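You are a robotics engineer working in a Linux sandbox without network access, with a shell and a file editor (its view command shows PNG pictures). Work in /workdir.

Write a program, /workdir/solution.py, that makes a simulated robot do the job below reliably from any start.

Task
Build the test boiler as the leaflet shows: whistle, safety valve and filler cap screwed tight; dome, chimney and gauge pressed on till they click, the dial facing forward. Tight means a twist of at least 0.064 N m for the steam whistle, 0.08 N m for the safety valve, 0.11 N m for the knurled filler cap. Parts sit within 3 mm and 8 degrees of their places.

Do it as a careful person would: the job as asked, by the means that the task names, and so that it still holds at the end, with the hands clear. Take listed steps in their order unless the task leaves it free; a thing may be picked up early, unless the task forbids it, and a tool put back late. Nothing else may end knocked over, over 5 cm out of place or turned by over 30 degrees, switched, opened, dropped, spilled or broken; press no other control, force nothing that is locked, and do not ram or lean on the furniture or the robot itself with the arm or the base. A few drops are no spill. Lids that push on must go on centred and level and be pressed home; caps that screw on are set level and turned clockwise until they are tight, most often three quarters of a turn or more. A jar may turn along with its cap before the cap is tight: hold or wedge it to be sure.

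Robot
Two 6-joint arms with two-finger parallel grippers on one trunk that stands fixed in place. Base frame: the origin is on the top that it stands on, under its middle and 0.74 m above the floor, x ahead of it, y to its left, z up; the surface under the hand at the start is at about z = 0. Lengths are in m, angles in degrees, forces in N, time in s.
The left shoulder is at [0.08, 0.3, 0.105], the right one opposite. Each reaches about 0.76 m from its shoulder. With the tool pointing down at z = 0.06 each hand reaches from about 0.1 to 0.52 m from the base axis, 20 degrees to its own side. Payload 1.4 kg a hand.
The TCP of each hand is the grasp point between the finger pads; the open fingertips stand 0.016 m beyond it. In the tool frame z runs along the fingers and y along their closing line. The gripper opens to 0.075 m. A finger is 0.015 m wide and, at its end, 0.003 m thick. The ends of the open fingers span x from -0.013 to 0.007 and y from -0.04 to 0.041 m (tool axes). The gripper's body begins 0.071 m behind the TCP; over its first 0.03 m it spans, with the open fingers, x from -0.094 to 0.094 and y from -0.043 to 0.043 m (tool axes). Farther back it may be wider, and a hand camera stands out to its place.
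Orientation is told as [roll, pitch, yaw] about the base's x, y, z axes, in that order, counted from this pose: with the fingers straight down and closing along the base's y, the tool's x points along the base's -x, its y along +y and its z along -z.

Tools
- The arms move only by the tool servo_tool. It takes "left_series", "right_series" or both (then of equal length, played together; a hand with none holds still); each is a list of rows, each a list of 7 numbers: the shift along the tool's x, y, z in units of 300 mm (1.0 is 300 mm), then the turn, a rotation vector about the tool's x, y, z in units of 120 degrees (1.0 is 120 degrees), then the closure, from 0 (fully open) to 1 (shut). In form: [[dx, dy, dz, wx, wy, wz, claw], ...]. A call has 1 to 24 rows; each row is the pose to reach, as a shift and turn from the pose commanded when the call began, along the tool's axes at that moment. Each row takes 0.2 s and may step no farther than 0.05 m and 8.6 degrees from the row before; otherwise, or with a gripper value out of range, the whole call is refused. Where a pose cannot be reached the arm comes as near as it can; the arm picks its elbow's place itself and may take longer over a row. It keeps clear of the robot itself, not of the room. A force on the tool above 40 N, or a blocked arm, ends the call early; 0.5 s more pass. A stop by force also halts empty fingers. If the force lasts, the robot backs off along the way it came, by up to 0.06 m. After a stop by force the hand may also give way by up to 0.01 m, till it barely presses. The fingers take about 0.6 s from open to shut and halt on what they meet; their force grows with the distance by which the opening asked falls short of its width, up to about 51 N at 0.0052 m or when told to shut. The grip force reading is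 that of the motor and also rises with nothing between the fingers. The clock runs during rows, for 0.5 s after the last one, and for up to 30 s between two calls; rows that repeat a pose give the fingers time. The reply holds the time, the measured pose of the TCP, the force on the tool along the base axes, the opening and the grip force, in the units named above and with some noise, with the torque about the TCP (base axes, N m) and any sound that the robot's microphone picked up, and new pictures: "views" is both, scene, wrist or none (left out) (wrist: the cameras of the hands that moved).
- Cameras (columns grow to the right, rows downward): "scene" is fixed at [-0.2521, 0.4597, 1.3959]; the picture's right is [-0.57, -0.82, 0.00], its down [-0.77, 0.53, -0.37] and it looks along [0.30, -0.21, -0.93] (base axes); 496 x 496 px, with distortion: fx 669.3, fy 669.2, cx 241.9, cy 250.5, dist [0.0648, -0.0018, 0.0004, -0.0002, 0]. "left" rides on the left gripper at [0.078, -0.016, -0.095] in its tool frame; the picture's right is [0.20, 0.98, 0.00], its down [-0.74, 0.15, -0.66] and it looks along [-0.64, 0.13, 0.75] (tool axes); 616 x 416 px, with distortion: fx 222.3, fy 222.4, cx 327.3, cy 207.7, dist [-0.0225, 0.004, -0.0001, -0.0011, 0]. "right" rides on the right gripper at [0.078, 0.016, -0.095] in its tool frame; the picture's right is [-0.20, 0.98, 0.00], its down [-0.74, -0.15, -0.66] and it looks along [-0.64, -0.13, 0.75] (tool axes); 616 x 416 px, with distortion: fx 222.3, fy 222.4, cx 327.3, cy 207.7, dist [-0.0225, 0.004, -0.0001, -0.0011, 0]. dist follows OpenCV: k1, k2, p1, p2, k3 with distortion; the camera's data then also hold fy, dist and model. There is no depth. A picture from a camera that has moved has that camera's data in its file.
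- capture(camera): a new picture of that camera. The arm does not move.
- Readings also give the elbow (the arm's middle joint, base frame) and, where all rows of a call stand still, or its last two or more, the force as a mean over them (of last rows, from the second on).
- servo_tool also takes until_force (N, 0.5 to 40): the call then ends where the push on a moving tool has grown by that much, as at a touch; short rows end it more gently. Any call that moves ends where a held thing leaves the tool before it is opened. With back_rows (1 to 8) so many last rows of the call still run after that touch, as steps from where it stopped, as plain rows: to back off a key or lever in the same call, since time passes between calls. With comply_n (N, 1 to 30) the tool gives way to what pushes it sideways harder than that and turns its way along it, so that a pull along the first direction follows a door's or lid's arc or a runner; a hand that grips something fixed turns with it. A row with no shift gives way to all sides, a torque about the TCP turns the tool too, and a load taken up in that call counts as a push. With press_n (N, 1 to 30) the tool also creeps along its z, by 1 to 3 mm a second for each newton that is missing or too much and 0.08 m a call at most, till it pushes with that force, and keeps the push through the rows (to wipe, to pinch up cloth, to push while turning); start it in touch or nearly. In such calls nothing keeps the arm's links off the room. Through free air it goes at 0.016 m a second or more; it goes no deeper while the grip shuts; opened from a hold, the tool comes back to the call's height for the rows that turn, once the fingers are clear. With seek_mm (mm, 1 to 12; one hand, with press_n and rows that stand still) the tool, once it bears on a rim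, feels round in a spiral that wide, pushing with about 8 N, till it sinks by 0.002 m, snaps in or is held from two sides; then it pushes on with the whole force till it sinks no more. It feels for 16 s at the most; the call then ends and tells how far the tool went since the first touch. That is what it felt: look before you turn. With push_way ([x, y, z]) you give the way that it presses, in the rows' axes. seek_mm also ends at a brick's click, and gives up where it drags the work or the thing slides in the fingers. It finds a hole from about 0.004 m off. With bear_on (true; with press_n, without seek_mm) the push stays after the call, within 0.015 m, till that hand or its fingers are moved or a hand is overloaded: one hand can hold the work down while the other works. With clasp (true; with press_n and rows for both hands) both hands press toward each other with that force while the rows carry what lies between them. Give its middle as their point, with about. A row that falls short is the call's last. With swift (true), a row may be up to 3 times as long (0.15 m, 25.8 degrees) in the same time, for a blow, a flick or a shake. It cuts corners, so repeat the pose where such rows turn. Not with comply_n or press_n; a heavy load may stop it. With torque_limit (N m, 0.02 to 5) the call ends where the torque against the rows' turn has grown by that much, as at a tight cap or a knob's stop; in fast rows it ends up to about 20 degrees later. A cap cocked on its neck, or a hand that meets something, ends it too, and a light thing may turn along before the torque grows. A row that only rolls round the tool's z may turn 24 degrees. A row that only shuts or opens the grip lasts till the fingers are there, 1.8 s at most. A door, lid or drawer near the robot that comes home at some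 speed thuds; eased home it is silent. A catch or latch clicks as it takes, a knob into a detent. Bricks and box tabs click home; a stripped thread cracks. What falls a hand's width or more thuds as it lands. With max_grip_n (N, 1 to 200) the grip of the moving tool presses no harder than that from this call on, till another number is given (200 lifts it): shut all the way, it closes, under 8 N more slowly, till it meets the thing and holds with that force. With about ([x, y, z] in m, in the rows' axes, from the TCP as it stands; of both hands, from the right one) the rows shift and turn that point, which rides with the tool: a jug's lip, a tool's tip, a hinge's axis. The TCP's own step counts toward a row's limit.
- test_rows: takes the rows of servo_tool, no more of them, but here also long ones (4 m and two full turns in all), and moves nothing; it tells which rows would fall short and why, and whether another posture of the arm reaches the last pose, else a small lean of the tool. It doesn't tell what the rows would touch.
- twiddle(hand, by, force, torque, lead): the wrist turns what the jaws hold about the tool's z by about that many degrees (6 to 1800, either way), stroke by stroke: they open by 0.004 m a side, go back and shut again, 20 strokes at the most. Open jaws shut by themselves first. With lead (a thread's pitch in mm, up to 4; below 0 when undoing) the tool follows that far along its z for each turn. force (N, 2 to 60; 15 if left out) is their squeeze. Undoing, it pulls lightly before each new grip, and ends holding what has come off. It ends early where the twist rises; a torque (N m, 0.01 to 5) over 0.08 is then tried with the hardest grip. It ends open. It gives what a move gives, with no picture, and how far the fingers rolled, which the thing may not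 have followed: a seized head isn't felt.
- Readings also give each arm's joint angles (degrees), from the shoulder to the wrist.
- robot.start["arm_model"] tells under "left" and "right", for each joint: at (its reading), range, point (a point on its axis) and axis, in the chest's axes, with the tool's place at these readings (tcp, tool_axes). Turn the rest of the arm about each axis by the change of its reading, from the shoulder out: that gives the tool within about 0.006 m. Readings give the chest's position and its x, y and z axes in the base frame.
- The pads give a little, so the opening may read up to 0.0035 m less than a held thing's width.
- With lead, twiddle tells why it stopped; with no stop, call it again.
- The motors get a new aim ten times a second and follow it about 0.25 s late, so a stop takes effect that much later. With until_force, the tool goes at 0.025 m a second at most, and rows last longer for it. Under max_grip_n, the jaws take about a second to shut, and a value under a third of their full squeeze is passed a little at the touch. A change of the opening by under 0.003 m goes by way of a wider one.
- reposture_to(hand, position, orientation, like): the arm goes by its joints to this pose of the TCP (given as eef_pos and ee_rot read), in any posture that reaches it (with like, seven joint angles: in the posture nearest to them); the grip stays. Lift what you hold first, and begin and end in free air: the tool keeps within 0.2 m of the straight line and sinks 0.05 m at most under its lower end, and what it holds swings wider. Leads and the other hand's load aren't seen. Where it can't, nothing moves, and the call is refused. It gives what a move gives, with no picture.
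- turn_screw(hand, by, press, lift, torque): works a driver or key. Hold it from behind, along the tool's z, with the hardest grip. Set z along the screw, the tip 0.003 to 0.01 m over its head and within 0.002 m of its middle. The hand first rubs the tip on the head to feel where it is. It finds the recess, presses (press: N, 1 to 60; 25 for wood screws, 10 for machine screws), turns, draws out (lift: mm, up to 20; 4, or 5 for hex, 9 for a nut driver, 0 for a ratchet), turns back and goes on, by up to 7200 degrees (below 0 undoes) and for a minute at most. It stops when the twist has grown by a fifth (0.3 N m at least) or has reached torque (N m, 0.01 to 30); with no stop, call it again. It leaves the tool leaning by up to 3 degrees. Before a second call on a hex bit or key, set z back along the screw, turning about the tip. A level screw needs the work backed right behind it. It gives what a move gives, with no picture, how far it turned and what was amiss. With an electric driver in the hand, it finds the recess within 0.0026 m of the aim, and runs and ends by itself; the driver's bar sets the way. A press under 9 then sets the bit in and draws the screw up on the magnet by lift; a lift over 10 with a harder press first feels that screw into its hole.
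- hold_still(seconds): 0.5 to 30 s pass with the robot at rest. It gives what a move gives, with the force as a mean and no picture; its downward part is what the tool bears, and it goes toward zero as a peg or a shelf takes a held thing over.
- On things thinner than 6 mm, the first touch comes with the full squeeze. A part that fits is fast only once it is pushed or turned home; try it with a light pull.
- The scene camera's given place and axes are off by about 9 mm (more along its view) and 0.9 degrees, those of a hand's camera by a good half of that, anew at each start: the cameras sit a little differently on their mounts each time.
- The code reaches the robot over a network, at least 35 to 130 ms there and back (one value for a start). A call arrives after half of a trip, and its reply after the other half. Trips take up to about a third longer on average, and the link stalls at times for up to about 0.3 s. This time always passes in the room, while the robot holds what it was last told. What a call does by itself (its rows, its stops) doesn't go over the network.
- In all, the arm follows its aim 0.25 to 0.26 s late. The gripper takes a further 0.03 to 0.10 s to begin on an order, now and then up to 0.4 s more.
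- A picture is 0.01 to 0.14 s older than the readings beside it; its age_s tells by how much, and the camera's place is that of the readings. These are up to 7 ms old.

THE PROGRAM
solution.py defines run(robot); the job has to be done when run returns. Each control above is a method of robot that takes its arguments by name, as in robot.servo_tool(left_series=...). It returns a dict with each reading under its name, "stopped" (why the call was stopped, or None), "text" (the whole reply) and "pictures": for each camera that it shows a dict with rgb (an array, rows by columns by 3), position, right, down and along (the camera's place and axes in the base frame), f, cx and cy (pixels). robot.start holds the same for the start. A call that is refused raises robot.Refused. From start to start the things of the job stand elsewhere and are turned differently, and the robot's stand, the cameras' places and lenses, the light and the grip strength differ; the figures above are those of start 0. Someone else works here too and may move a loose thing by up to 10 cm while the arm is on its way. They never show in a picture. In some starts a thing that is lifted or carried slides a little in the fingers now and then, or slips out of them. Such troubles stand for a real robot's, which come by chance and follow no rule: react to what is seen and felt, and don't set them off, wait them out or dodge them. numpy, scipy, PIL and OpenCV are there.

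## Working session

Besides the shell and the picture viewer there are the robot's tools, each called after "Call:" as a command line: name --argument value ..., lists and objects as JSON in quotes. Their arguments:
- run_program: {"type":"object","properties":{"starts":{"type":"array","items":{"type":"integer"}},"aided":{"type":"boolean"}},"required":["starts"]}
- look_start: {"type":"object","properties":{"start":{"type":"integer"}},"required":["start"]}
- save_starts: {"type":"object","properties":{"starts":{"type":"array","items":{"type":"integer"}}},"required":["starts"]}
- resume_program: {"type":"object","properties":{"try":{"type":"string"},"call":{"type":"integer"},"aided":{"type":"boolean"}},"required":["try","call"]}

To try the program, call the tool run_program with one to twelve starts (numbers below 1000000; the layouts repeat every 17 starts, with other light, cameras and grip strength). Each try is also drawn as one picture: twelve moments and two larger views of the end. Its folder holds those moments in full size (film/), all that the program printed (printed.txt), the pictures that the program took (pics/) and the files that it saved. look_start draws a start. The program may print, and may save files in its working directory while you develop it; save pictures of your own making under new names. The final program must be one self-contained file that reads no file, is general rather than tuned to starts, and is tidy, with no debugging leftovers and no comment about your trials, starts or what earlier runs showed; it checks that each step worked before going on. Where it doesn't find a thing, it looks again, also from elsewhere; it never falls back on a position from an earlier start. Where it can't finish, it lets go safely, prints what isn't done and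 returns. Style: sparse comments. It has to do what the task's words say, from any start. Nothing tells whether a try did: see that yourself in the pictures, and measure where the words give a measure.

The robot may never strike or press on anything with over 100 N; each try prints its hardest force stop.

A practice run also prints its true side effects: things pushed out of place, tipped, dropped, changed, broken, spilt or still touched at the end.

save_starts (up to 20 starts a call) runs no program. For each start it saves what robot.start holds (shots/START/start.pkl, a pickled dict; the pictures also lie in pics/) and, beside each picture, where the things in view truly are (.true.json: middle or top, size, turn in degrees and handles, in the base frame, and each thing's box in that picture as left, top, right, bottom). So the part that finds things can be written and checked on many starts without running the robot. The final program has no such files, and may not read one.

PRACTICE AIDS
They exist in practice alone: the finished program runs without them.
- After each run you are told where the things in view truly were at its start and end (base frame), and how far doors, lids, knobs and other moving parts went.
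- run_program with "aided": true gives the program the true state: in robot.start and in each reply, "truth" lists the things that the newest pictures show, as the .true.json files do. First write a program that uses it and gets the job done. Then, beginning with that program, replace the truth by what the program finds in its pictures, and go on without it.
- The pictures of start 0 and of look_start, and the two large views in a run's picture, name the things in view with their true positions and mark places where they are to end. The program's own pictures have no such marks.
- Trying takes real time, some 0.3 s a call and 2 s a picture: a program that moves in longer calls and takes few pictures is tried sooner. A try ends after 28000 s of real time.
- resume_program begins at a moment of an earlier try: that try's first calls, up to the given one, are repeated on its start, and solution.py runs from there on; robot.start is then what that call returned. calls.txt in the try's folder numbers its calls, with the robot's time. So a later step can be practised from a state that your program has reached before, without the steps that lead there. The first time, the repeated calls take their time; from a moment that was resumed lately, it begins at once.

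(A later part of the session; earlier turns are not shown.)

View /workdir/v/m.png

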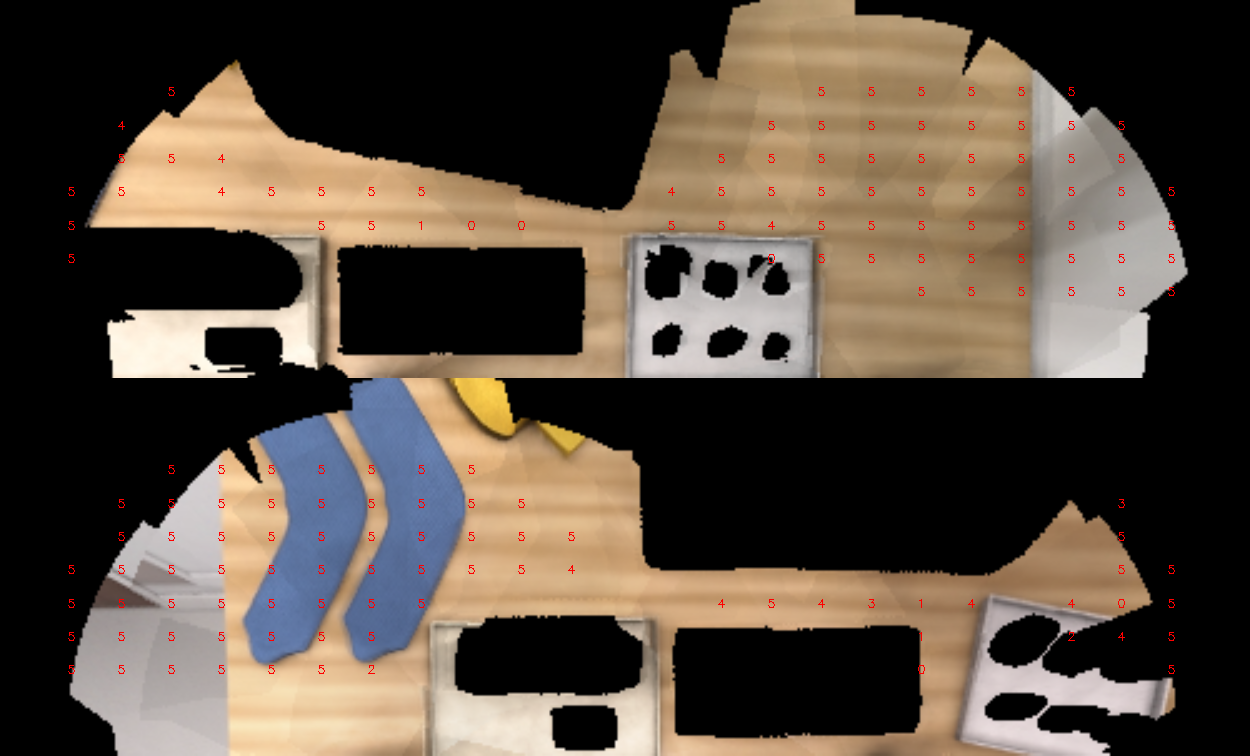

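```bash
cd /workdir && wc -l src/*.py && cat src/h_step.py
```

```text
   268 src/a_shapes.py
   279 src/b_vision.py
   340 src/c_world.py
   367 src/d_arm.py
   110 src/e_space.py
   142 src/f_parts.py
    78 src/g_righting.py
   455 src/h_step.py
   289 src/i_job.py
  2328 total
# ---------------------------------------------------------------- one part, from where it stands to its seat

# Where to try next after landing on the rim, along the tool's x and y: the camera is least sure along x.
PROBES = np.array([(0, 0), (0, 0), (1, 0), (-1, 0), (0, 1), (0, -1), (1.9, .6), (-1.9, -.6), (.6, -1.9), (-.6, 1.9),
                   (1.5, -1.4), (-1.5, 1.4)]) * MM
SLIDE = spread((4, .15, 4.5), (.3, 4.5, .5))
SHOVE = spread((8, 8, .3), (.1, .1, 8))
SHOULDER, PRESS = np.eye(6)[1], 16


class Step:
    def __init__(self, job, part, plan, stopover):
        self.job, self.world, self.part, self.stopover = job, job.world, part, stopover
        self.thing, self.base = job.things[part.name], job.things[part.base]
        self.arm, self.grasp, self.contact, self.spin = plan.arm, plan.grasp, plan.contact, plan.spin
        self.side, self.width = plan.side, plan.side.width
        self.righting, self.reviewed, self.turned = self.thing.fallen, False, 0.
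        self.home = stopover if self.righting else job.homes[part.name]

    def seat(self):
        return self.base.pose @ self.part.seat @ turn(z=self.spin)

    def target(self, height, aside=(0, 0)):
        """The tool's pose that puts the held thing this high over its seat."""
        tool = above(self.seat(), height) @ inv(self.thing.local)
        return shift(*(level(tool)[:2, :2] @ aside)) @ tool

    def offset(self):
        return between(self.seat(), self.thing.pose)

    def photograph(self):
        """Takes a picture; the first one at a place also shows whether anything there has been moved."""
        self.arm.look()
        if not self.reviewed:
            self.reviewed = True
            self.job.review(self.arm.view)

    def look(self):
        self.photograph()
        fits = [self.world.spot(self.arm.view, thing) for thing in (*self.job.works, self.thing)]
        dbg(self, 'look', fs(fits), 'off', vec(self.offset()), tru(self), 'hand', vec(untwist(self.thing.local @ self.grasp)) if self.arm.load else '')  #DBG
        if fits[0].shown > .6 and not any(fit.good for fit in fits[:-1]):
            self.job.works[0].lost = True
            raise Trouble('the firebox is not where it was')
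        if self.arm.load and not fits[-1].good:
            raise Trouble(f'the {self.part.name} has shifted in the fingers')
        return fits

    def approach(self, goal, look):
        """Enters a tight place by the way that leads out of it, correcting by sight."""
        arm, start = self.arm, goal()
        q = arm.posture(start, DEG)
        if q is None or arm.own_room(q) < 0:
            raise Trouble(f'the {arm.name} arm cannot reach its goal')
        space = Space(arm, arm.gap, arm.load)
        way, q = space.exit(start, q)
        self.job.travel(arm, q)
        for stretch in (way[-2:2:-1], way[2::-1]):
            if stretch:
                look()
                arm.move(*(goal() @ inv(start) @ T for T in stretch))

    # ---- taking

    def taking(self):
        return (self.thing.pose if self.righting else level(self.thing.pose)) @ self.grasp

    def sight(self):
        self.photograph()
        before = self.thing.pose
        fit = self.world.spot(self.arm.view, self.thing)
        dbg(self, 'sight', fs([fit]), vec(between(self.arm.pose, self.taking())), tru(self))  #DBG
        self.thing.lost = not fit.good
        if not fit.good or fit.jolted and norm((self.thing.pose - before)[:2, 3]) > 6 * MM:
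            raise Trouble(f'the {self.part.name} is not where it was')

    def fetch(self):
        arm, thing = self.arm, self.thing
        arm.grip(opening_for(self.width))
        thing.jolt = doubts(SHOVE, pose(thing.pose[:3, :3].T, thing.shape.bounds.mean(0)))
        self.approach(self.taking, self.sight)
        self.sight()
        if self.part.torque and not self.righting:
            self.orient()
        if arm.miss(self.taking()) > 1.5 * MM:
            arm.settle(self.taking(), 1.5 * MM)
            self.sight()
        arm.grip(0, self.part.force)
        if abs(arm.gap - self.width) > 5 * MM:
            arm.grip(opening_for(self.width))
            thing.lost = True
            raise Trouble(f'the {self.part.name} is not between the fingers')
        if thing.parent is None and not self.righting:
            self.home = level(thing.pose)
        thing.attach(arm)
        arm.load, arm.held, thing.jolt = thing, arm.gap, None
        thing.loosen(np.where(self.side.play < ANY, spread(3, 2.5), spread(.3, .5)), self.contact)
        self.world.assume(arm, thing, inv(self.grasp) @ self.contact, self.side.play, self.contact)
        arm.look(thing)
        dbg(self, 'held', fs(arm.fits), vec(untwist(thing.local @ self.grasp)), tru(self), 'swell %.3f' % thing.swell.value)  #DBG
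        thing.jolt = doubts(SLIDE + spread(0, (0 if self.side.rights else 2, 0, 0)), self.contact)
        thing.steady, self.reviewed = True, False
        arm.push = np.array([0, 0, self.part.weight])
        self.job.leave(arm)
        slid = arm.look(thing)[0].jolted
        dbg(self, 'lifted', fs(arm.fits), vec(untwist(thing.local @ self.grasp)), tru(self))  #DBG
        if slid:
            self.job.leave(arm)

    def orient(self):
        before = self.thing.local
        self.arm.orient(self.thing)
        change = inv(self.thing.local) @ before
        self.grasp, self.contact = change @ self.grasp, change @ self.contact
        self.spin -= heading(change)

    def release(self, parent, opening):
        arm, thing = self.arm, self.thing
        thing.attach(parent)
        thing.loosen(spread(.5, .7))
        thing.jolt, thing.steady, arm.load = doubts(spread(3, 3)), False, None
        if arm.push.any():
            arm.push = np.zeros(3)
            arm.drive([arm.q], free=False)
        arm.grip(min(opening, FULL_GAP))

    def let_go(self):
        self.release(self.base, self.width + self.part.release)
        self.thing.ground = 'wood'

    def put_back(self):
        arm, thing = self.arm, self.thing
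        self.job.leave(arm)
        self.approach(lambda: above(self.home, 5 * MM) @ inv(thing.local), lambda: arm.look(thing))
        arm.push = np.zeros(3)
        arm.move(above(self.home, -3 * MM) @ inv(thing.local), pace=.1, free=False)
        self.release(None, opening_for(self.width))
        thing.forget(self.home, spread((4, 4, 1), (.1, .1, 4)))
        thing.ground, thing.lost = 'tray', self.righting

    def fix(self):
        """Takes in that the part sits in its seat."""
        self.thing.jolt = None
        self.thing.forget(self.part.seat @ turn(z=self.spin), spread((.4, .4, .15), (.1, .1, .2)), self.base)

    # ---- finding the seat

    def bring(self):
        self.approach(lambda: self.target(self.part.depth + 6 * MM), self.look)
        self.look()
        if Space(self.arm, self.arm.gap, without=[self.thing]).room_at(self.target(0)) < 0:
            raise Trouble(f'the hand has no room to set the {self.part.name}')

    def align(self, joints, within):
        """Brings the held thing to where these joint angles would have it."""
        arm = self.arm
        for _ in range(3):
            if arm.miss(arm.bent(joints(), np.zeros(6))[0]) > 3 * MM:
                arm.follow([joints()], free=False)
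            arm.dither(joints())
            self.look()
            off = between(self.thing.pose, arm.bent(joints(), np.zeros(6))[0] @ self.thing.local)
            dbg(self, 'align', vec(off))  #DBG
            if norm(off[:2]) < within:
                return

    def lever(self, q):
        """How far the held thing rises as the shoulder turns."""
        T, J = self.arm.bent(q, self.arm.slack)
        return T[2, :3] @ (J[:3, 1] + np.cross(J[3:, 1], self.thing.local[:3, 3]))

    def dip(self, aside, over, within):
        """Lowers the part on to the seat's rim by the shoulder alone, so that no other joint's friction turns it aside."""
        arm, lever = self.arm, self.lever

        def joints(height):
            q = arm.need(self.target(self.part.depth, aside))
            return q + SHOULDER * height / lever(q)

        self.align(lambda: joints(over), within)
        fall = joints(-5.5 * MM - 3 * lever(arm.q) ** 2 / STIFFNESS[1]) - joints(max(over, self.offset()[2] - self.part.depth))
        arm.drive([arm.q + fall * k / 6 for k in range(1, 7)], free=False)
        dbg(self, 'dipped', np.array(aside) / MM, vec(self.offset()), arm.reply[arm.name + '_eef_pos'], arm.heard)  #DBG
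        return self.offset()[2] - self.part.depth

    def lift(self, height):
        arm, rise = self.arm, height - self.offset()[2]
        if arm.solve(above(arm.pose, rise), arm.q) is None:
            arm.drive([arm.q + SHOULDER * rise / self.lever(arm.q)], free=False)
        else:
            arm.move(above(arm.pose, rise), pace=.2, free=False)

    def touch_rim(self, give):
        """Takes in that the part stands on the rim: the touch tells the depth that one camera cannot."""
        self.thing.loosen_depth(self.arm.camera)
        rim = above(self.part.seat @ turn(z=self.spin), self.part.depth - give)
        self.world.assume(self.base, self.thing, rim, spread((ANY, ANY, .4), ANY))
        dbg(self, 'sounded', vec(self.offset()), tru(self))  #DBG

    def sound(self):
        """Stands the part on the rim beside its seat, and tells the joint angles there."""
        for _ in range(2):
            felt = self.dip(np.array([4, 4] if self.part.foot else [0, 4.5]) * MM, 5 * MM, 1.2 * MM)
            self.touch_rim(.5 * MM)
            touch = self.arm.q
            self.lift(self.part.depth + 4 * MM)
            if abs(felt) < 4 * MM:
                break
        return touch

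    def sunk(self, touch):
        """How far the held thing is below where it was at these joint angles."""
        return (self.arm.bent(touch, self.arm.slack)[0] @ self.thing.local)[2, 3] - self.thing.pose[2, 3]

    def enter(self):
        """Lowers the fitting till it sinks farther than where it stood on the top of its stud."""
        self.bring()
        touches = [self.sound()]
        for aside in PROBES:
            self.dip(aside, 3 * MM, .4 * MM)
            dbg(self, 'sunk', np.array([self.sunk(t) for t in touches]) / MM)  #DBG
            if max(map(self.sunk, touches)) > .45 * self.part.free:
                return
            touches.append(self.arm.q)
            self.lift(self.part.depth + 3 * MM)
        raise Trouble(f'the {self.part.name} does not go on its stud')

    # ---- parts that lie in their seats

    def tipped(self, corner, roll, pitch, height, inside):
        """The tool's pose with one corner of the foot lowest, at these fractions of the lips' height and the leeway."""
        foot = self.part.foot
        pivot = shift(*corner * foot.half)
        tilt = pivot @ turn(x=-corner[1] * roll * DEG) @ turn(y=corner[0] * pitch * foot.pitch * DEG) @ inv(pivot)
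        return self.seat() @ shift(*(-corner * inside * foot.leeway), height * self.part.depth) @ tilt @ inv(self.thing.local)

    def tip_in(self):
        """Puts a corner in first and slides it to the lips, which then guide the rest."""
        arm, space = self.arm, Space(self.arm, self.arm.gap, without=[self.thing])
        ways = [(np.array([x, y]), roll) for x in (1, -1) for y in (1, -1) for roll in (10, 7)]
        corner, roll = max(ways, key=lambda way: way[1] * ease(space, [self.tipped(*way, 1, z, 1) for z in (.3, 2.3)], 6 * MM))
        dbg(self, 'corner', corner, roll)  #DBG
        if self.part.weight:
            self.approach(lambda: self.tipped(corner, roll, 1, 2, 1), self.look)
        else:
            arm.move(self.tipped(corner, roll, 1, 1.6, 1), pace=.4, free=False)
        self.look()
        arm.move(*(self.tipped(corner, roll, 1, z, 1) for z in (1.3, .4)), pace=.1, free=False)
        dbg(self, 'corner in', vec(self.offset()))  #DBG
        arm.move(*(self.tipped(corner, roll, pitch, .4, (-1, 1)) for pitch in (1, 0)), pace=.07, free=False)
        dbg(self, 'edge in', vec(self.offset()))  #DBG
        arm.move(self.tipped(corner, roll, 0, .4, (0, -.8)), pace=.07, free=False)
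        dbg(self, 'side', vec(self.offset()))  #DBG
        arm.push[:2] = self.part.weight / 2 * corner[1] * self.seat()[:2, 1]
        arm.move(*(self.tipped(corner, 0, 0, z, (0, -.4)) for z in (.3, -.15)), pace=.1, free=False)
        dbg(self, 'level', vec(self.offset()))  #DBG
        arm.push[:2] = 0
        arm.move(self.target(-1.5 * MM), pace=.1, free=False)

    def lies_home(self):
        off = self.offset()
        return (abs(off[:2]) < self.part.foot.leeway + 2 * MM).all() and \
            off[2] + abs(off[[4, 3]]) @ self.part.foot.half < .65 * self.part.depth

    def lay(self):
        for _ in range(3):
            if not self.part.weight:
                self.bring()
                self.sound()
            self.tip_in()
            self.look()
            if self.lies_home():
                break
            self.lift(self.part.depth + 6 * MM)
        else:
            raise Trouble(f'the {self.part.name} does not go into its seat')
        self.let_go()
        self.job.leave(self.arm)
        self.fix()
        self.thing.jolt = doubts(spread(3, 4))
        fit = self.look()[-1]
        if not fit.good or fit.jolted and not self.lies_home():
            self.thing.lost = not fit.good
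            raise Trouble(f'the {self.part.name} does not lie in its seat')
        self.thing.jolt = None

    # ---- fittings that screw on

    def astride(self, yaw):
        """The tool's pose around the fitting as it stands on its stud."""
        return self.base.pose @ self.part.seat @ shift(z=self.proud()) @ turn(z=yaw) @ self.grasp

    def proud(self):
        return max(self.part.thread - self.turned * self.part.lead, 0)

    def sweep(self, margin):
        """The ends of the widest stroke that leaves the hand this much room, or as much as it has at the start."""
        arm, space = self.arm, Space(self.arm, self.width + self.part.release, without=[self.thing])

        def room(yaw):
            goals = [above(self.astride(yaw), height - self.proud()) for height in (0, 5 * MM)]
            joints = [arm.posture(goal, 3 * DEG) for goal in goals]
            if any(q is None for q in joints):
                return -np.inf
            return min(*map(space.room_at, goals), *(arm.own_room(q) - SELF_MARGIN for q in joints))

        ends, margin = [self.spin, self.spin], min(margin, room(self.spin) - .5 * MM)
        for _ in range(14 * (margin > -5 * MM)):
            for k, step in enumerate((-10 * DEG, 10 * DEG)):
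                if ends[1] - ends[0] < 155 * DEG and room(ends[k] + 1.5 * step) > margin:
                    ends[k] += step
        return ends

    def plan_strokes(self, margin):
        """Picks the grasp for turning, upright unless a lean gives far wider strokes, and tells their ends."""
        ways = []
        for lean in (0, -10, -20):
            self.grasp = self.part.grasp(self.contact, lean)
            ends = self.sweep(margin)
            if np.ptp(ends) > 25 * DEG:
                ways.append((np.ptp(ends) + 5 * lean * DEG, lean, ends))
        if not ways:
            raise Trouble(f'the hand has no room to turn the {self.part.name}')
        _, lean, ends = max(ways)
        self.grasp = self.part.grasp(self.contact, lean)
        dbg(self, 'strokes', [(w[1], round(np.ptp(w[2]) / DEG)) for w in ways])  #DBG
        return ends

    def stroke(self, angle):
        """Turns the fitting clockwise about its stud and tells the twist that is left at the end."""
        axis, start = self.base.pose @ self.part.seat, self.arm.pose
        turns = np.linspace(0, -angle, int(angle / (7.5 * DEG)) + 2)[1:]
        self.arm.move(*(axis @ shift(z=t * self.part.lead) @ turn(z=t) @ inv(axis) @ start for t in turns), pace=1.3, free=False)
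        self.turned += angle
        return self.arm.moment[2]

    def tighten(self, low, high):
        """Turns stroke by stroke, till the fingers have twice slipped on it with ample twist."""
        arm, yaw, twists, firm = self.arm, self.spin, [], 0
        dbg(self, 'sweep', round(low / DEG), round(yaw / DEG), round(high / DEG))  #DBG
        while firm < 2:
            if self.turned > 2 * TURNS * 2 * np.pi:
                raise Trouble(f'the {self.part.name} does not come tight')
            if not arm.load:
                self.thing.local = self.part.seat @ shift(z=self.proud())
                wanted = 0 if firm else TURNS * 2 * np.pi - self.turned
                start, yaw = yaw, min(low + max(wanted, 0) + 45 * DEG, high)
                arm.move(*map(self.astride, np.linspace(start, yaw, int(abs(yaw - start) / (7.5 * DEG)) + 2)[1:]), pace=1.3)
                if len(twists) in (0, 1, 2, 5):
                    arm.look(*self.job.works)
                    dbg(self, 'back', fs(arm.fits), vec(between(arm.pose, self.astride(yaw))), tru(self))  #DBG
                arm.settle(self.astride(yaw), 2 * MM)
                arm.grip(0, self.part.force)
                if abs(arm.gap - self.width) > 5 * MM:
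                    arm.grip(self.width + self.part.release)
                    self.thing.lost = True
                    raise Trouble(f'the {self.part.name} has come off its stud')
            twists.append(self.stroke(yaw - low))
            yaw = low
            tight = twists[-1] - min(np.median(twists[:5]), .08) > 1.35 * self.part.torque
            firm = firm + 1 if tight and self.turned > (TURNS - .2) * 2 * np.pi else 0
            dbg(self, 'stroke', round(self.turned / DEG), arm.moment, ((arm.aim - arm.q) / DEG).round(2)[5], firm, extra(arm.reply))  #DBG
            self.let_go() if arm.load else arm.grip(self.width + self.part.release)

    def screw(self):
        arm = self.arm
        self.enter()
        arm.move(self.target(self.part.thread - 1.5 * MM), pace=.06, free=False)
        ends = self.plan_strokes(6 * MM)
        if norm(untwist(self.thing.local @ self.grasp) / spread(4, 6)) > 1 or self.spin - ends[0] < 15 * DEG:
            self.let_go()
        for margin in (9 * MM, 12 * MM, None):
            try:
                self.tighten(*ends)
                break
            except (Stopped, Slipped):
                self.let_go() if arm.load else arm.grip(self.width + self.part.release)
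                self.job.leave(arm)
                if margin is None:
                    raise Hopeless(f'the {self.part.name} cannot be turned home')
                self.approach(lambda: self.astride(self.spin), lambda: arm.look(*self.job.works))
                ends = self.plan_strokes(margin)
        if 'crack' in arm.heard:
            raise Hopeless(f'the thread of the {self.part.name} is stripped')
        self.fix()
        self.job.leave(arm)

    # ---- fittings that click on

    def clicked(self):
        sounds = [sound for sound in self.arm.heard if sound in ('snap', 'click', 'pop')]
        return bool(sounds) and sounds[-1] != 'pop'

    def straighten(self):
        """Stands the fitting upright on its stud, as far as the arm can, for the shoulder has tilted it."""
        arm, tilt = self.arm, self.offset() * [0, 0, 0, 1, 1, 0]
        for share in (1, .6) if norm(tilt) > 2.5 * DEG else ():
            goal = self.thing.pose @ twist(-share * tilt) @ inv(self.thing.local)
            if arm.solve(goal, arm.q) is not None:
                arm.move(goal, pace=.3, free=False)
                dbg(self, 'straightened', share, vec(self.offset()), arm.heard)  #DBG
                return

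    def press(self):
        arm = self.arm
        self.bring()
        arm.heard.clear()
        for k, aside in enumerate(PROBES * (1.2 if self.part.name == 'gauge' else 1.8)):
            self.dip(aside, 3 * MM, .7 * MM)
            for _ in range(3):
                if not self.clicked() and self.offset()[2] < .45 * self.part.depth:
                    self.straighten()
                height, home = self.offset()[2], self.clicked()
                arm.bear_down(PRESS)
                dbg(self, 'press', vec(self.offset()), arm.moment, arm.heard)  #DBG
                missed = self.offset()[2] < -6 * MM
                if home or missed or height - self.offset()[2] < MM:
                    break
            arm.relax()
            if self.clicked():
                break
            if missed:
                self.job.works[0].lost = True
                raise Trouble(f'the {self.part.name} has met no stud')
            if k < 2 and self.offset()[2] > .45 * self.part.depth:
                self.touch_rim(.8 * MM)
            self.lift(self.part.depth + 3 * MM)
        else:
            raise Trouble(f'the {self.part.name} does not click')
        self.let_go()
        self.fix()
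        self.job.leave(arm)
        self.thing.loosen(spread(0, (0, 0, 4)))
        self.look()
        if not self.clicked() or self.thing.period and abs(self.offset()[5]) > 6 * DEG:
            raise Trouble(f'the {self.part.name} does not sit as it should')

    def carry_out(self):
        """Tells whether the part is now in its seat, and not just at a stopover."""
        self.fetch()
        if self.stopover is not None:
            self.home = self.stopover
            self.put_back()
            self.job.recover()
            return False
        save(self.arm.robot, (self.job, self), self.thing.name + '_held')  #DBG
        if self.part.torque:
            self.screw()
        elif self.part.clicks:
            self.press()
        else:
            self.lay()
        return True
```

```bash
cd /workdir && cat src/c_world.py
```

```text
# ---------------------------------------------------------------- what is known

# After how many degrees a thing looks the same again; the others are round.
PERIODS = dict(leaflet=360, firebox=360, barrel=360, burner=180, gauge=360)
# The share of a thing's edges that a picture may match by chance.
CHANCE = dict(firebox=.33, gauge=.33)
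# So much evidence for a thing's place leaves no doubt.
CONVINCING = .4
# About which rolls a thing may come to rest after a fall.
ROLLS = dict(burner=(0, 30, 60, 90, 120, 150, 180), barrel=(0, 40, -40, 80, -80), whistle=(0, 70, 90, 110),
             valve=(0, 70, 90, 110, 180), cap=(0, 30, 90, 150, 180), dome=(0, 30, 90, 120, 180), chimney=(0, 75, 90, 105),
             gauge=(0, 70, 90, 110, -70, -90, -110))


def doubts(doubt, frame=EYE):
    """Covariance of a thing's pose from deviations along the axes of a frame that rides on it."""
    G = adjoint(frame) * doubt
    return G @ G.T


class Swell:
    """How much too large a thing's model is, which makes the thing seem farther off."""

    def __init__(self, world):
        self.value, self.slot = 0., world.enter(self, [.007])

    def nudge(self, error):
        self.value += error[0]


class Thing:
    """A rigid thing whose pose is held relative to a parent: an arm, another thing, or the room."""

    def __init__(self, world, name, T, doubt, parent=None, ground='table'):
        self.world, self.name, self.shape, self.hull = world, name, SHAPES.get(name), HULLS.get(name)
        self.local, self.parent, self.ground = T, parent, ground
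        self.slot, self.swell = world.enter(self, doubt), Swell(world)
        self.jolt, self.steady, self.lost, self.period = None, False, False, PERIODS.get(name, 0) * DEG

    @property
    def pose(self):
        return self.parent.pose @ self.local if self.parent else self.local

    @property
    def middle(self):
        return apply(self.pose, self.shape.bounds.mean(0))

    @property
    def fallen(self):
        return self.parent is None and bool(self.local[2, 2] < np.cos(7 * DEG))

    def covers(self, points):
        x = apply(inv(self.pose), points)[:, :2]
        return ((x > self.shape.bounds[0, :2]) & (x < self.shape.bounds[1, :2])).all(1)

    def jacobian(self):
        A = adjoint(inv(self.local)) @ self.parent.jacobian() if self.parent else np.zeros((6, len(self.world.cov)))
        A[:, self.slot] += np.eye(6)
        return A

    def nudge(self, error):
        self.local = self.local @ twist(error)

    def spin(self, yaw):
        """Turns the thing's own frame about its z, with its doubts."""
        F = np.eye(len(self.world.cov))
        F[self.slot, self.slot] = adjoint(turn(z=-yaw))
        self.local, self.world.cov = self.local @ turn(z=yaw), F @ self.world.cov @ F.T

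    def loosen(self, doubt, frame=EYE):
        self.world.cov[self.slot, self.slot] += doubts(doubt, frame)

    def loosen_depth(self, camera):
        """Doubts how far the thing is from the camera, but not how it looks there."""
        g = np.zeros(len(self.world.cov))
        g[self.slot][:3] = self.shape.bounds.mean(0) - (inv(self.pose) @ camera.pose)[:3, 3]
        g[self.swell.slot] = -1
        self.world.cov += np.outer(g, g) * .03 ** 2

    def forget(self, T, doubt, parent=None):
        self.local, self.parent = T, parent
        self.world.cov[self.slot] = self.world.cov[:, self.slot] = 0
        self.loosen(doubt)

    def attach(self, parent):
        self.local, A = self.world.relation(parent, self)
        F = np.eye(len(self.world.cov))
        F[self.slot] = A
        self.world.cov, self.parent = F @ self.world.cov @ F.T, parent


class Lie:
    """A way in which a thing is sought: standing upright, or fallen and about at a given roll."""

    def __init__(self, thing, ground, roll=None):
        self.ground, self.fallen = ground, roll is not None
        self.shape, self.T = rolled(thing.name, roll or 0) if self.fallen or thing.name == 'burner' else (thing.shape, EYE)
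        self.period = 2 * np.pi if self.fallen and roll % 180 else thing.period
        self.pivot = inv(self.T) @ shift(*self.shape.bounds.mean(0)) if self.fallen else EYE


class World:
    def __init__(self):
        self.cov, self.members, self.things, self.backdrops = np.zeros((0, 0)), [], {}, []

    def enter(self, member, doubt):
        n = len(self.cov)
        self.cov = np.pad(self.cov, (0, len(doubt)))
        self.cov[n:, n:] = np.diag(np.square(doubt))
        self.members.append(member)
        return slice(n, len(self.cov))

    @staticmethod
    def relation(frame, thing):
        """Pose of a thing in another's frame (None: the room), and how it depends on the filter's errors."""
        if frame is None:
            return thing.pose, thing.jacobian()
        T = inv(frame.pose) @ thing.pose
        return T, thing.jacobian() - adjoint(inv(T)) @ frame.jacobian()

    def sighting(self, camera, thing):
        """Like relation, for the pose at which the thing's model would look as the thing does."""
        T, A = self.relation(camera, thing)
        ray = thing.shape.bounds.mean(0) - inv(T)[:3, 3]
        A[:3, thing.swell.slot] += ray[:, None]
        return T @ shift(*ray * thing.swell.value), A

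    def snapshot(self):
        return self.cov.copy(), [(member, dict(vars(member))) for member in self.members]

    def restore(self, snapshot):
        self.cov = snapshot[0].copy()
        for member, values in snapshot[1]:
            vars(member).update(values)

    def nudge(self, error):
        for member in self.members:
            member.nudge(error[member.slot])

    def measure(self, A, residual, noise):
        gain = self.cov @ A.T @ np.linalg.inv(A @ self.cov @ A.T + np.diag(np.square(noise)))
        self.nudge(gain @ residual)
        self.shrink(gain @ A @ self.cov)

    def shrink(self, amount):
        self.cov = self.cov - (amount + amount.T) / 2

    def assume(self, frame, thing, T, noise, point=EYE):
        """Takes in that a point of the thing lies at T in the frame; infinite noise leaves that freedom alone."""
        now, A = self.relation(frame, thing)
        known = np.isfinite(noise)
        self.measure((adjoint(inv(point)) @ A)[known], between(now @ point, T)[known], noise[known])

    def match(self, view, thing, jolt=None):
        """Fits a thing in a view; with a jolt, as if it had that much more doubt."""
        (T, A), others = self.sighting(view.camera, thing), view.scenery(thing)
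        middle = shift(*thing.shape.bounds.mean(0))
        ray = unit(inv(T @ middle)[:3, 3]) * .5 * MM * (1 + .04 / norm(np.ptp(thing.shape.bounds, axis=0)))
        floor = adjoint(middle) @ np.c_[np.diag(spread(.12, .08)), np.r_[ray, 0, 0, 0]]
        cov = A @ self.cov @ A.T + floor @ floor.T + (0 if jolt is None else jolt)
        fit = track(lambda at: Outline(view.picture, thing.shape, at, others, thing.ground), T, cov)
        chance = CHANCE.get(thing.name, .21)
        enough = chance + .03 if jolt is not None else .2 if thing.name == 'firebox' else chance - .04
        enough -= .07 * (thing.fallen and not thing.lost and jolt is None)
        fit.cov, fit.jolt = cov, jolt
        fit.good = fit.score > enough and (fit.surprise < 6 or jolt is None and fit.merit > enough + .1)
        fit.shown = min(fit.count / (50 + 1500 * np.ptp(thing.shape.bounds[:, 0])), 1) * (fit.count > 20)
        fit.evidence = (fit.merit - chance) * fit.shown
        return fit

    def accept(self, camera, thing, fit):
        if fit.jolt is not None:
            self.cov[thing.slot, thing.slot] += fit.jolt
        T, A = self.sighting(camera, thing)
        link = self.cov @ A.T
        gain = link @ np.linalg.inv(fit.cov)
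        goal = T @ twist(A @ gain @ between(T, fit.T))
        self.nudge(gain @ between(T, fit.T))
        self.nudge(gain @ between(self.sighting(camera, thing)[0], goal))
        self.shrink(link @ fit.info @ np.linalg.inv(np.eye(6) + fit.cov @ fit.info) @ link.T)

    def spot(self, view, thing):
        """Takes in where a view shows a thing: near its known place, or else after the jolt that it may have had."""
        fit = self.match(view, thing)
        fit.jolted = False
        if thing.jolt is not None:
            wide = self.match(view, thing, thing.jolt)
            fit.gain = wide.merit - fit.merit  #DBG
            if wide.good and (wide.merit > fit.merit + .09 or not fit.good):
                wide.gain = fit.gain  #DBG
                fit, wide.jolted = wide, True
        if fit.good and (fit.jolted or not thing.steady):
            self.accept(view.camera, thing, fit)
        return fit

    def follow_up(self, thing, lie, lead, seen, views, rise):
        """Takes the thing to be where one view suggests, and sums up how well all views bear that out."""
        evidence, shown, tilt = 0., 0., 10 if lie.fallen else .1
        for view in [lead] + [view for view in views if view is not lead]:
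            with view.recalled():
                if view is lead:
                    thing.forget(view.camera.pose @ seen, np.zeros(6))
                    thing.loosen(spread((200, 200, rise), (tilt, tilt, 90 if lie.period else 3)), lie.pivot)
                    self.assume(view.camera, thing, seen @ lie.pivot, spread((4, 4, ANY), (ANY, ANY, 6)), lie.pivot)
                fit = self.match(view, thing)
                TRACE.append('%d/%d' % (100 * fit.merit, fit.count) if fit.count else '-')  #DBG
                if thing.lost and fit.shown:
                    colour = tint(view.picture, thing.shape, fit.T, view.scenery(thing))
                    fit.evidence = fit.shown * (np.clip(fit.merit, 0, 1.8 * colour) + .5 * colour - .4)
                    TRACE.append('c%d' % (100 * colour))  #DBG
                evidence, shown = evidence + fit.evidence, shown + fit.shown
                if fit.good and fit.evidence > 0:
                    self.accept(view.camera, thing, fit)
                elif view is lead:
                    return -1.
        return evidence - shown * self.misgiving(thing) if thing.lost and evidence > 0 else evidence

    def misgiving(self, thing):
        """What speaks against a place: it is taken, the thing could not rest so, or it looked alike there before."""
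        points = apply(thing.pose, thing.hull.points[::3])
        gap = min(other.hull.distance(apply(inv(other.pose), points)).min() for other in self.things.values()
                  if other is not thing and not other.lost)
        if gap < -6 * MM:
            return 1.
        unsteady = min(abs(wrap(np.arccos(thing.pose[2, 2].clip(-1, 1)), np.pi / 2)) / (20 * DEG), 1) * (gap > 3 * MM)
        earlier = [(.1, .3)]
        for view in self.backdrops:
            with view.recalled():
                fit = self.match(view, thing)
            earlier.append((max(fit.merit, 0), fit.shown))
        merits, weights = np.transpose(earlier)
        TRACE.append('old%d' % (100 * np.average(merits, weights=weights)))  #DBG
        return np.average(merits, weights=weights) + .05 * thing.fallen + .15 * unsteady

    def shot(self, view, *kept):
        """A view's picture, with all but these things blanked out, and its camera's pose."""
        with view.recalled():
            return view.picture.without(view.scenery(*kept)), view.camera.pose

    def leads(self, thing, views, allowed):
        """Where the views suggest that a thing is: rate, lie, view, and pose in its camera's frame and in the room."""
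        if thing.name == 'leaflet':
            yield from self.leaflet_leads(thing, views)
            return
        rolls = ROLLS.get(thing.name, ()) if thing.lost else ()
        for beneath in (None, self.things['firebox']) if rolls else (None,):
            lies = [Lie(thing, 'wood' if beneath else thing.ground, roll) for roll in (None, *rolls)]
            for view in views:
                shot = self.shot(view, thing, beneath)
                for lie in lies:
                    places, blur = places_shown(*shot, lie)
                    keep = allowed(places) & (beneath is None or beneath.covers(places[:, :3]))
                    for rate, T in scan([shot], lie, places[keep], blur):
                        yield rate, lie, view, inv(shot[1]) @ T, T

    def leaflet_leads(self, leaflet, views):
        """No single view shows much of the leaflet, so its places are rated in all of them at once."""
        shots, lie = [self.shot(view, leaflet) for view in views], Lie(leaflet, 'table')
        places = np.mgrid[.3:.7:.012, -.6:.6:.02, .133:.134, -130 * DEG:-50 * DEG:3.5 * DEG].reshape(4, -1).T
        for rate, T in scan(shots, leaflet, places, 7):
            place = np.array([[*apply(T, leaflet.shape.bounds.mean(0)), heading(T)]])
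            k = np.argmax([rate_places(*shot, leaflet, place, 7, 1) for shot in shots])
            yield rate, lie, views[k], inv(shots[k][1]) @ T, T

    def find(self, thing, views, allowed, rise=.3, least=.12):
        """Searches the views for a thing at an allowed place, and tells the evidence for it, or 0.

        Its floor is sure to `rise` mm. A lost thing may also have fallen.
        """
        before, best, tried = self.snapshot(), None, []
        thing.forget(shift(9), np.zeros(6))
        leads = sorted(self.leads(thing, views, allowed), key=lambda lead: -lead[0])
        for rate, lie, view, seen, T in leads:
            unsure = len(views) > 2 and least < CONVINCING
            if best and not unsure and rate < (.45 if thing.lost else .7) * leads[0][0]:
                break
            rivals = [other for way, other in tried if way is lie]
            if len(rivals) > (2 if lie.fallen else 15 if unsure else 3) or any(alike(lie, T, other) for other in rivals):
                continue
            tried.append((lie, T))
            flips = lie.period > np.pi and thing.name != 'leaflet' and allowed(np.array([[*T[:3, 3], heading(T) + np.pi]]))[0]
            for yaw in (0, np.pi) if flips else (0,):
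                TRACE.clear()  #DBG
                self.restore(before)
                evidence = self.follow_up(thing, lie, view, seen @ turn(z=yaw) @ lie.T, views, rise)
                dbg(None, 'lead', thing.name, '%.2f' % rate, whereabouts(thing, lie), 'ev %.2f' % evidence, *TRACE)  #DBG
                if evidence > least:
                    best, least = self.snapshot(), evidence
        self.restore(best or before)
        if best:
            self.things[thing.name], thing.lost = thing, False
        return least if best else 0.

    def recheck(self, view, thing):
        """Takes in a view of a loose thing, searching all around if it matches poorly. Tells whether it has been moved."""
        fit = self.match(view, thing)
        if fit.shown > .6 and fit.merit < .5 and not thing.fallen:
            if self.find(thing, [view], around(thing, .14), 2, max(fit.evidence, 0) + .13):
                return True
        if fit.good and fit.evidence > .05:
            self.accept(view.camera, thing, fit)
        return False


def on_table(places):
    return (norm(places[:, :2]) < .85) & (places[:, 0] > .03)


def around(thing, radius):
    """Allows places near a thing's own; the long things do not turn end for end."""
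    T, swing = thing.pose, (60 if thing.name in ('firebox', 'barrel') else 180) * DEG
    return lambda places: on_table(places) & (norm(places[:, :2] - T[:2, 3]) < radius) & (abs(wrap(places[:, 3] - heading(T))) <= swing)


class View:
    """A picture, with its camera and with the arm as it stood then."""

    def __init__(self, camera, picture, extras=()):
        self.camera, self.picture, self.extras, self.arm = camera, picture, list(extras), camera.parent
        self.joints = self.arm and (self.arm.q, self.arm.slack)

    def scenery(self, *but):
        """All other shapes, with their poses in the camera's frame."""
        back = inv(self.camera.pose)
        return [(t.shape, back @ t.pose) for t in self.camera.world.things.values() if t not in but] + self.extras

    def backdrop(self):
        """The same view with all known things blanked out."""
        rest = copy.copy(self)
        with self.recalled():
            rest.picture = self.picture.without(self.scenery(), 8)
        return rest

    @contextmanager
    def recalled(self):
        now = self.arm and self.arm.imagine(*self.joints)
        yield
        if self.arm:
            self.arm.imagine(*now)
```

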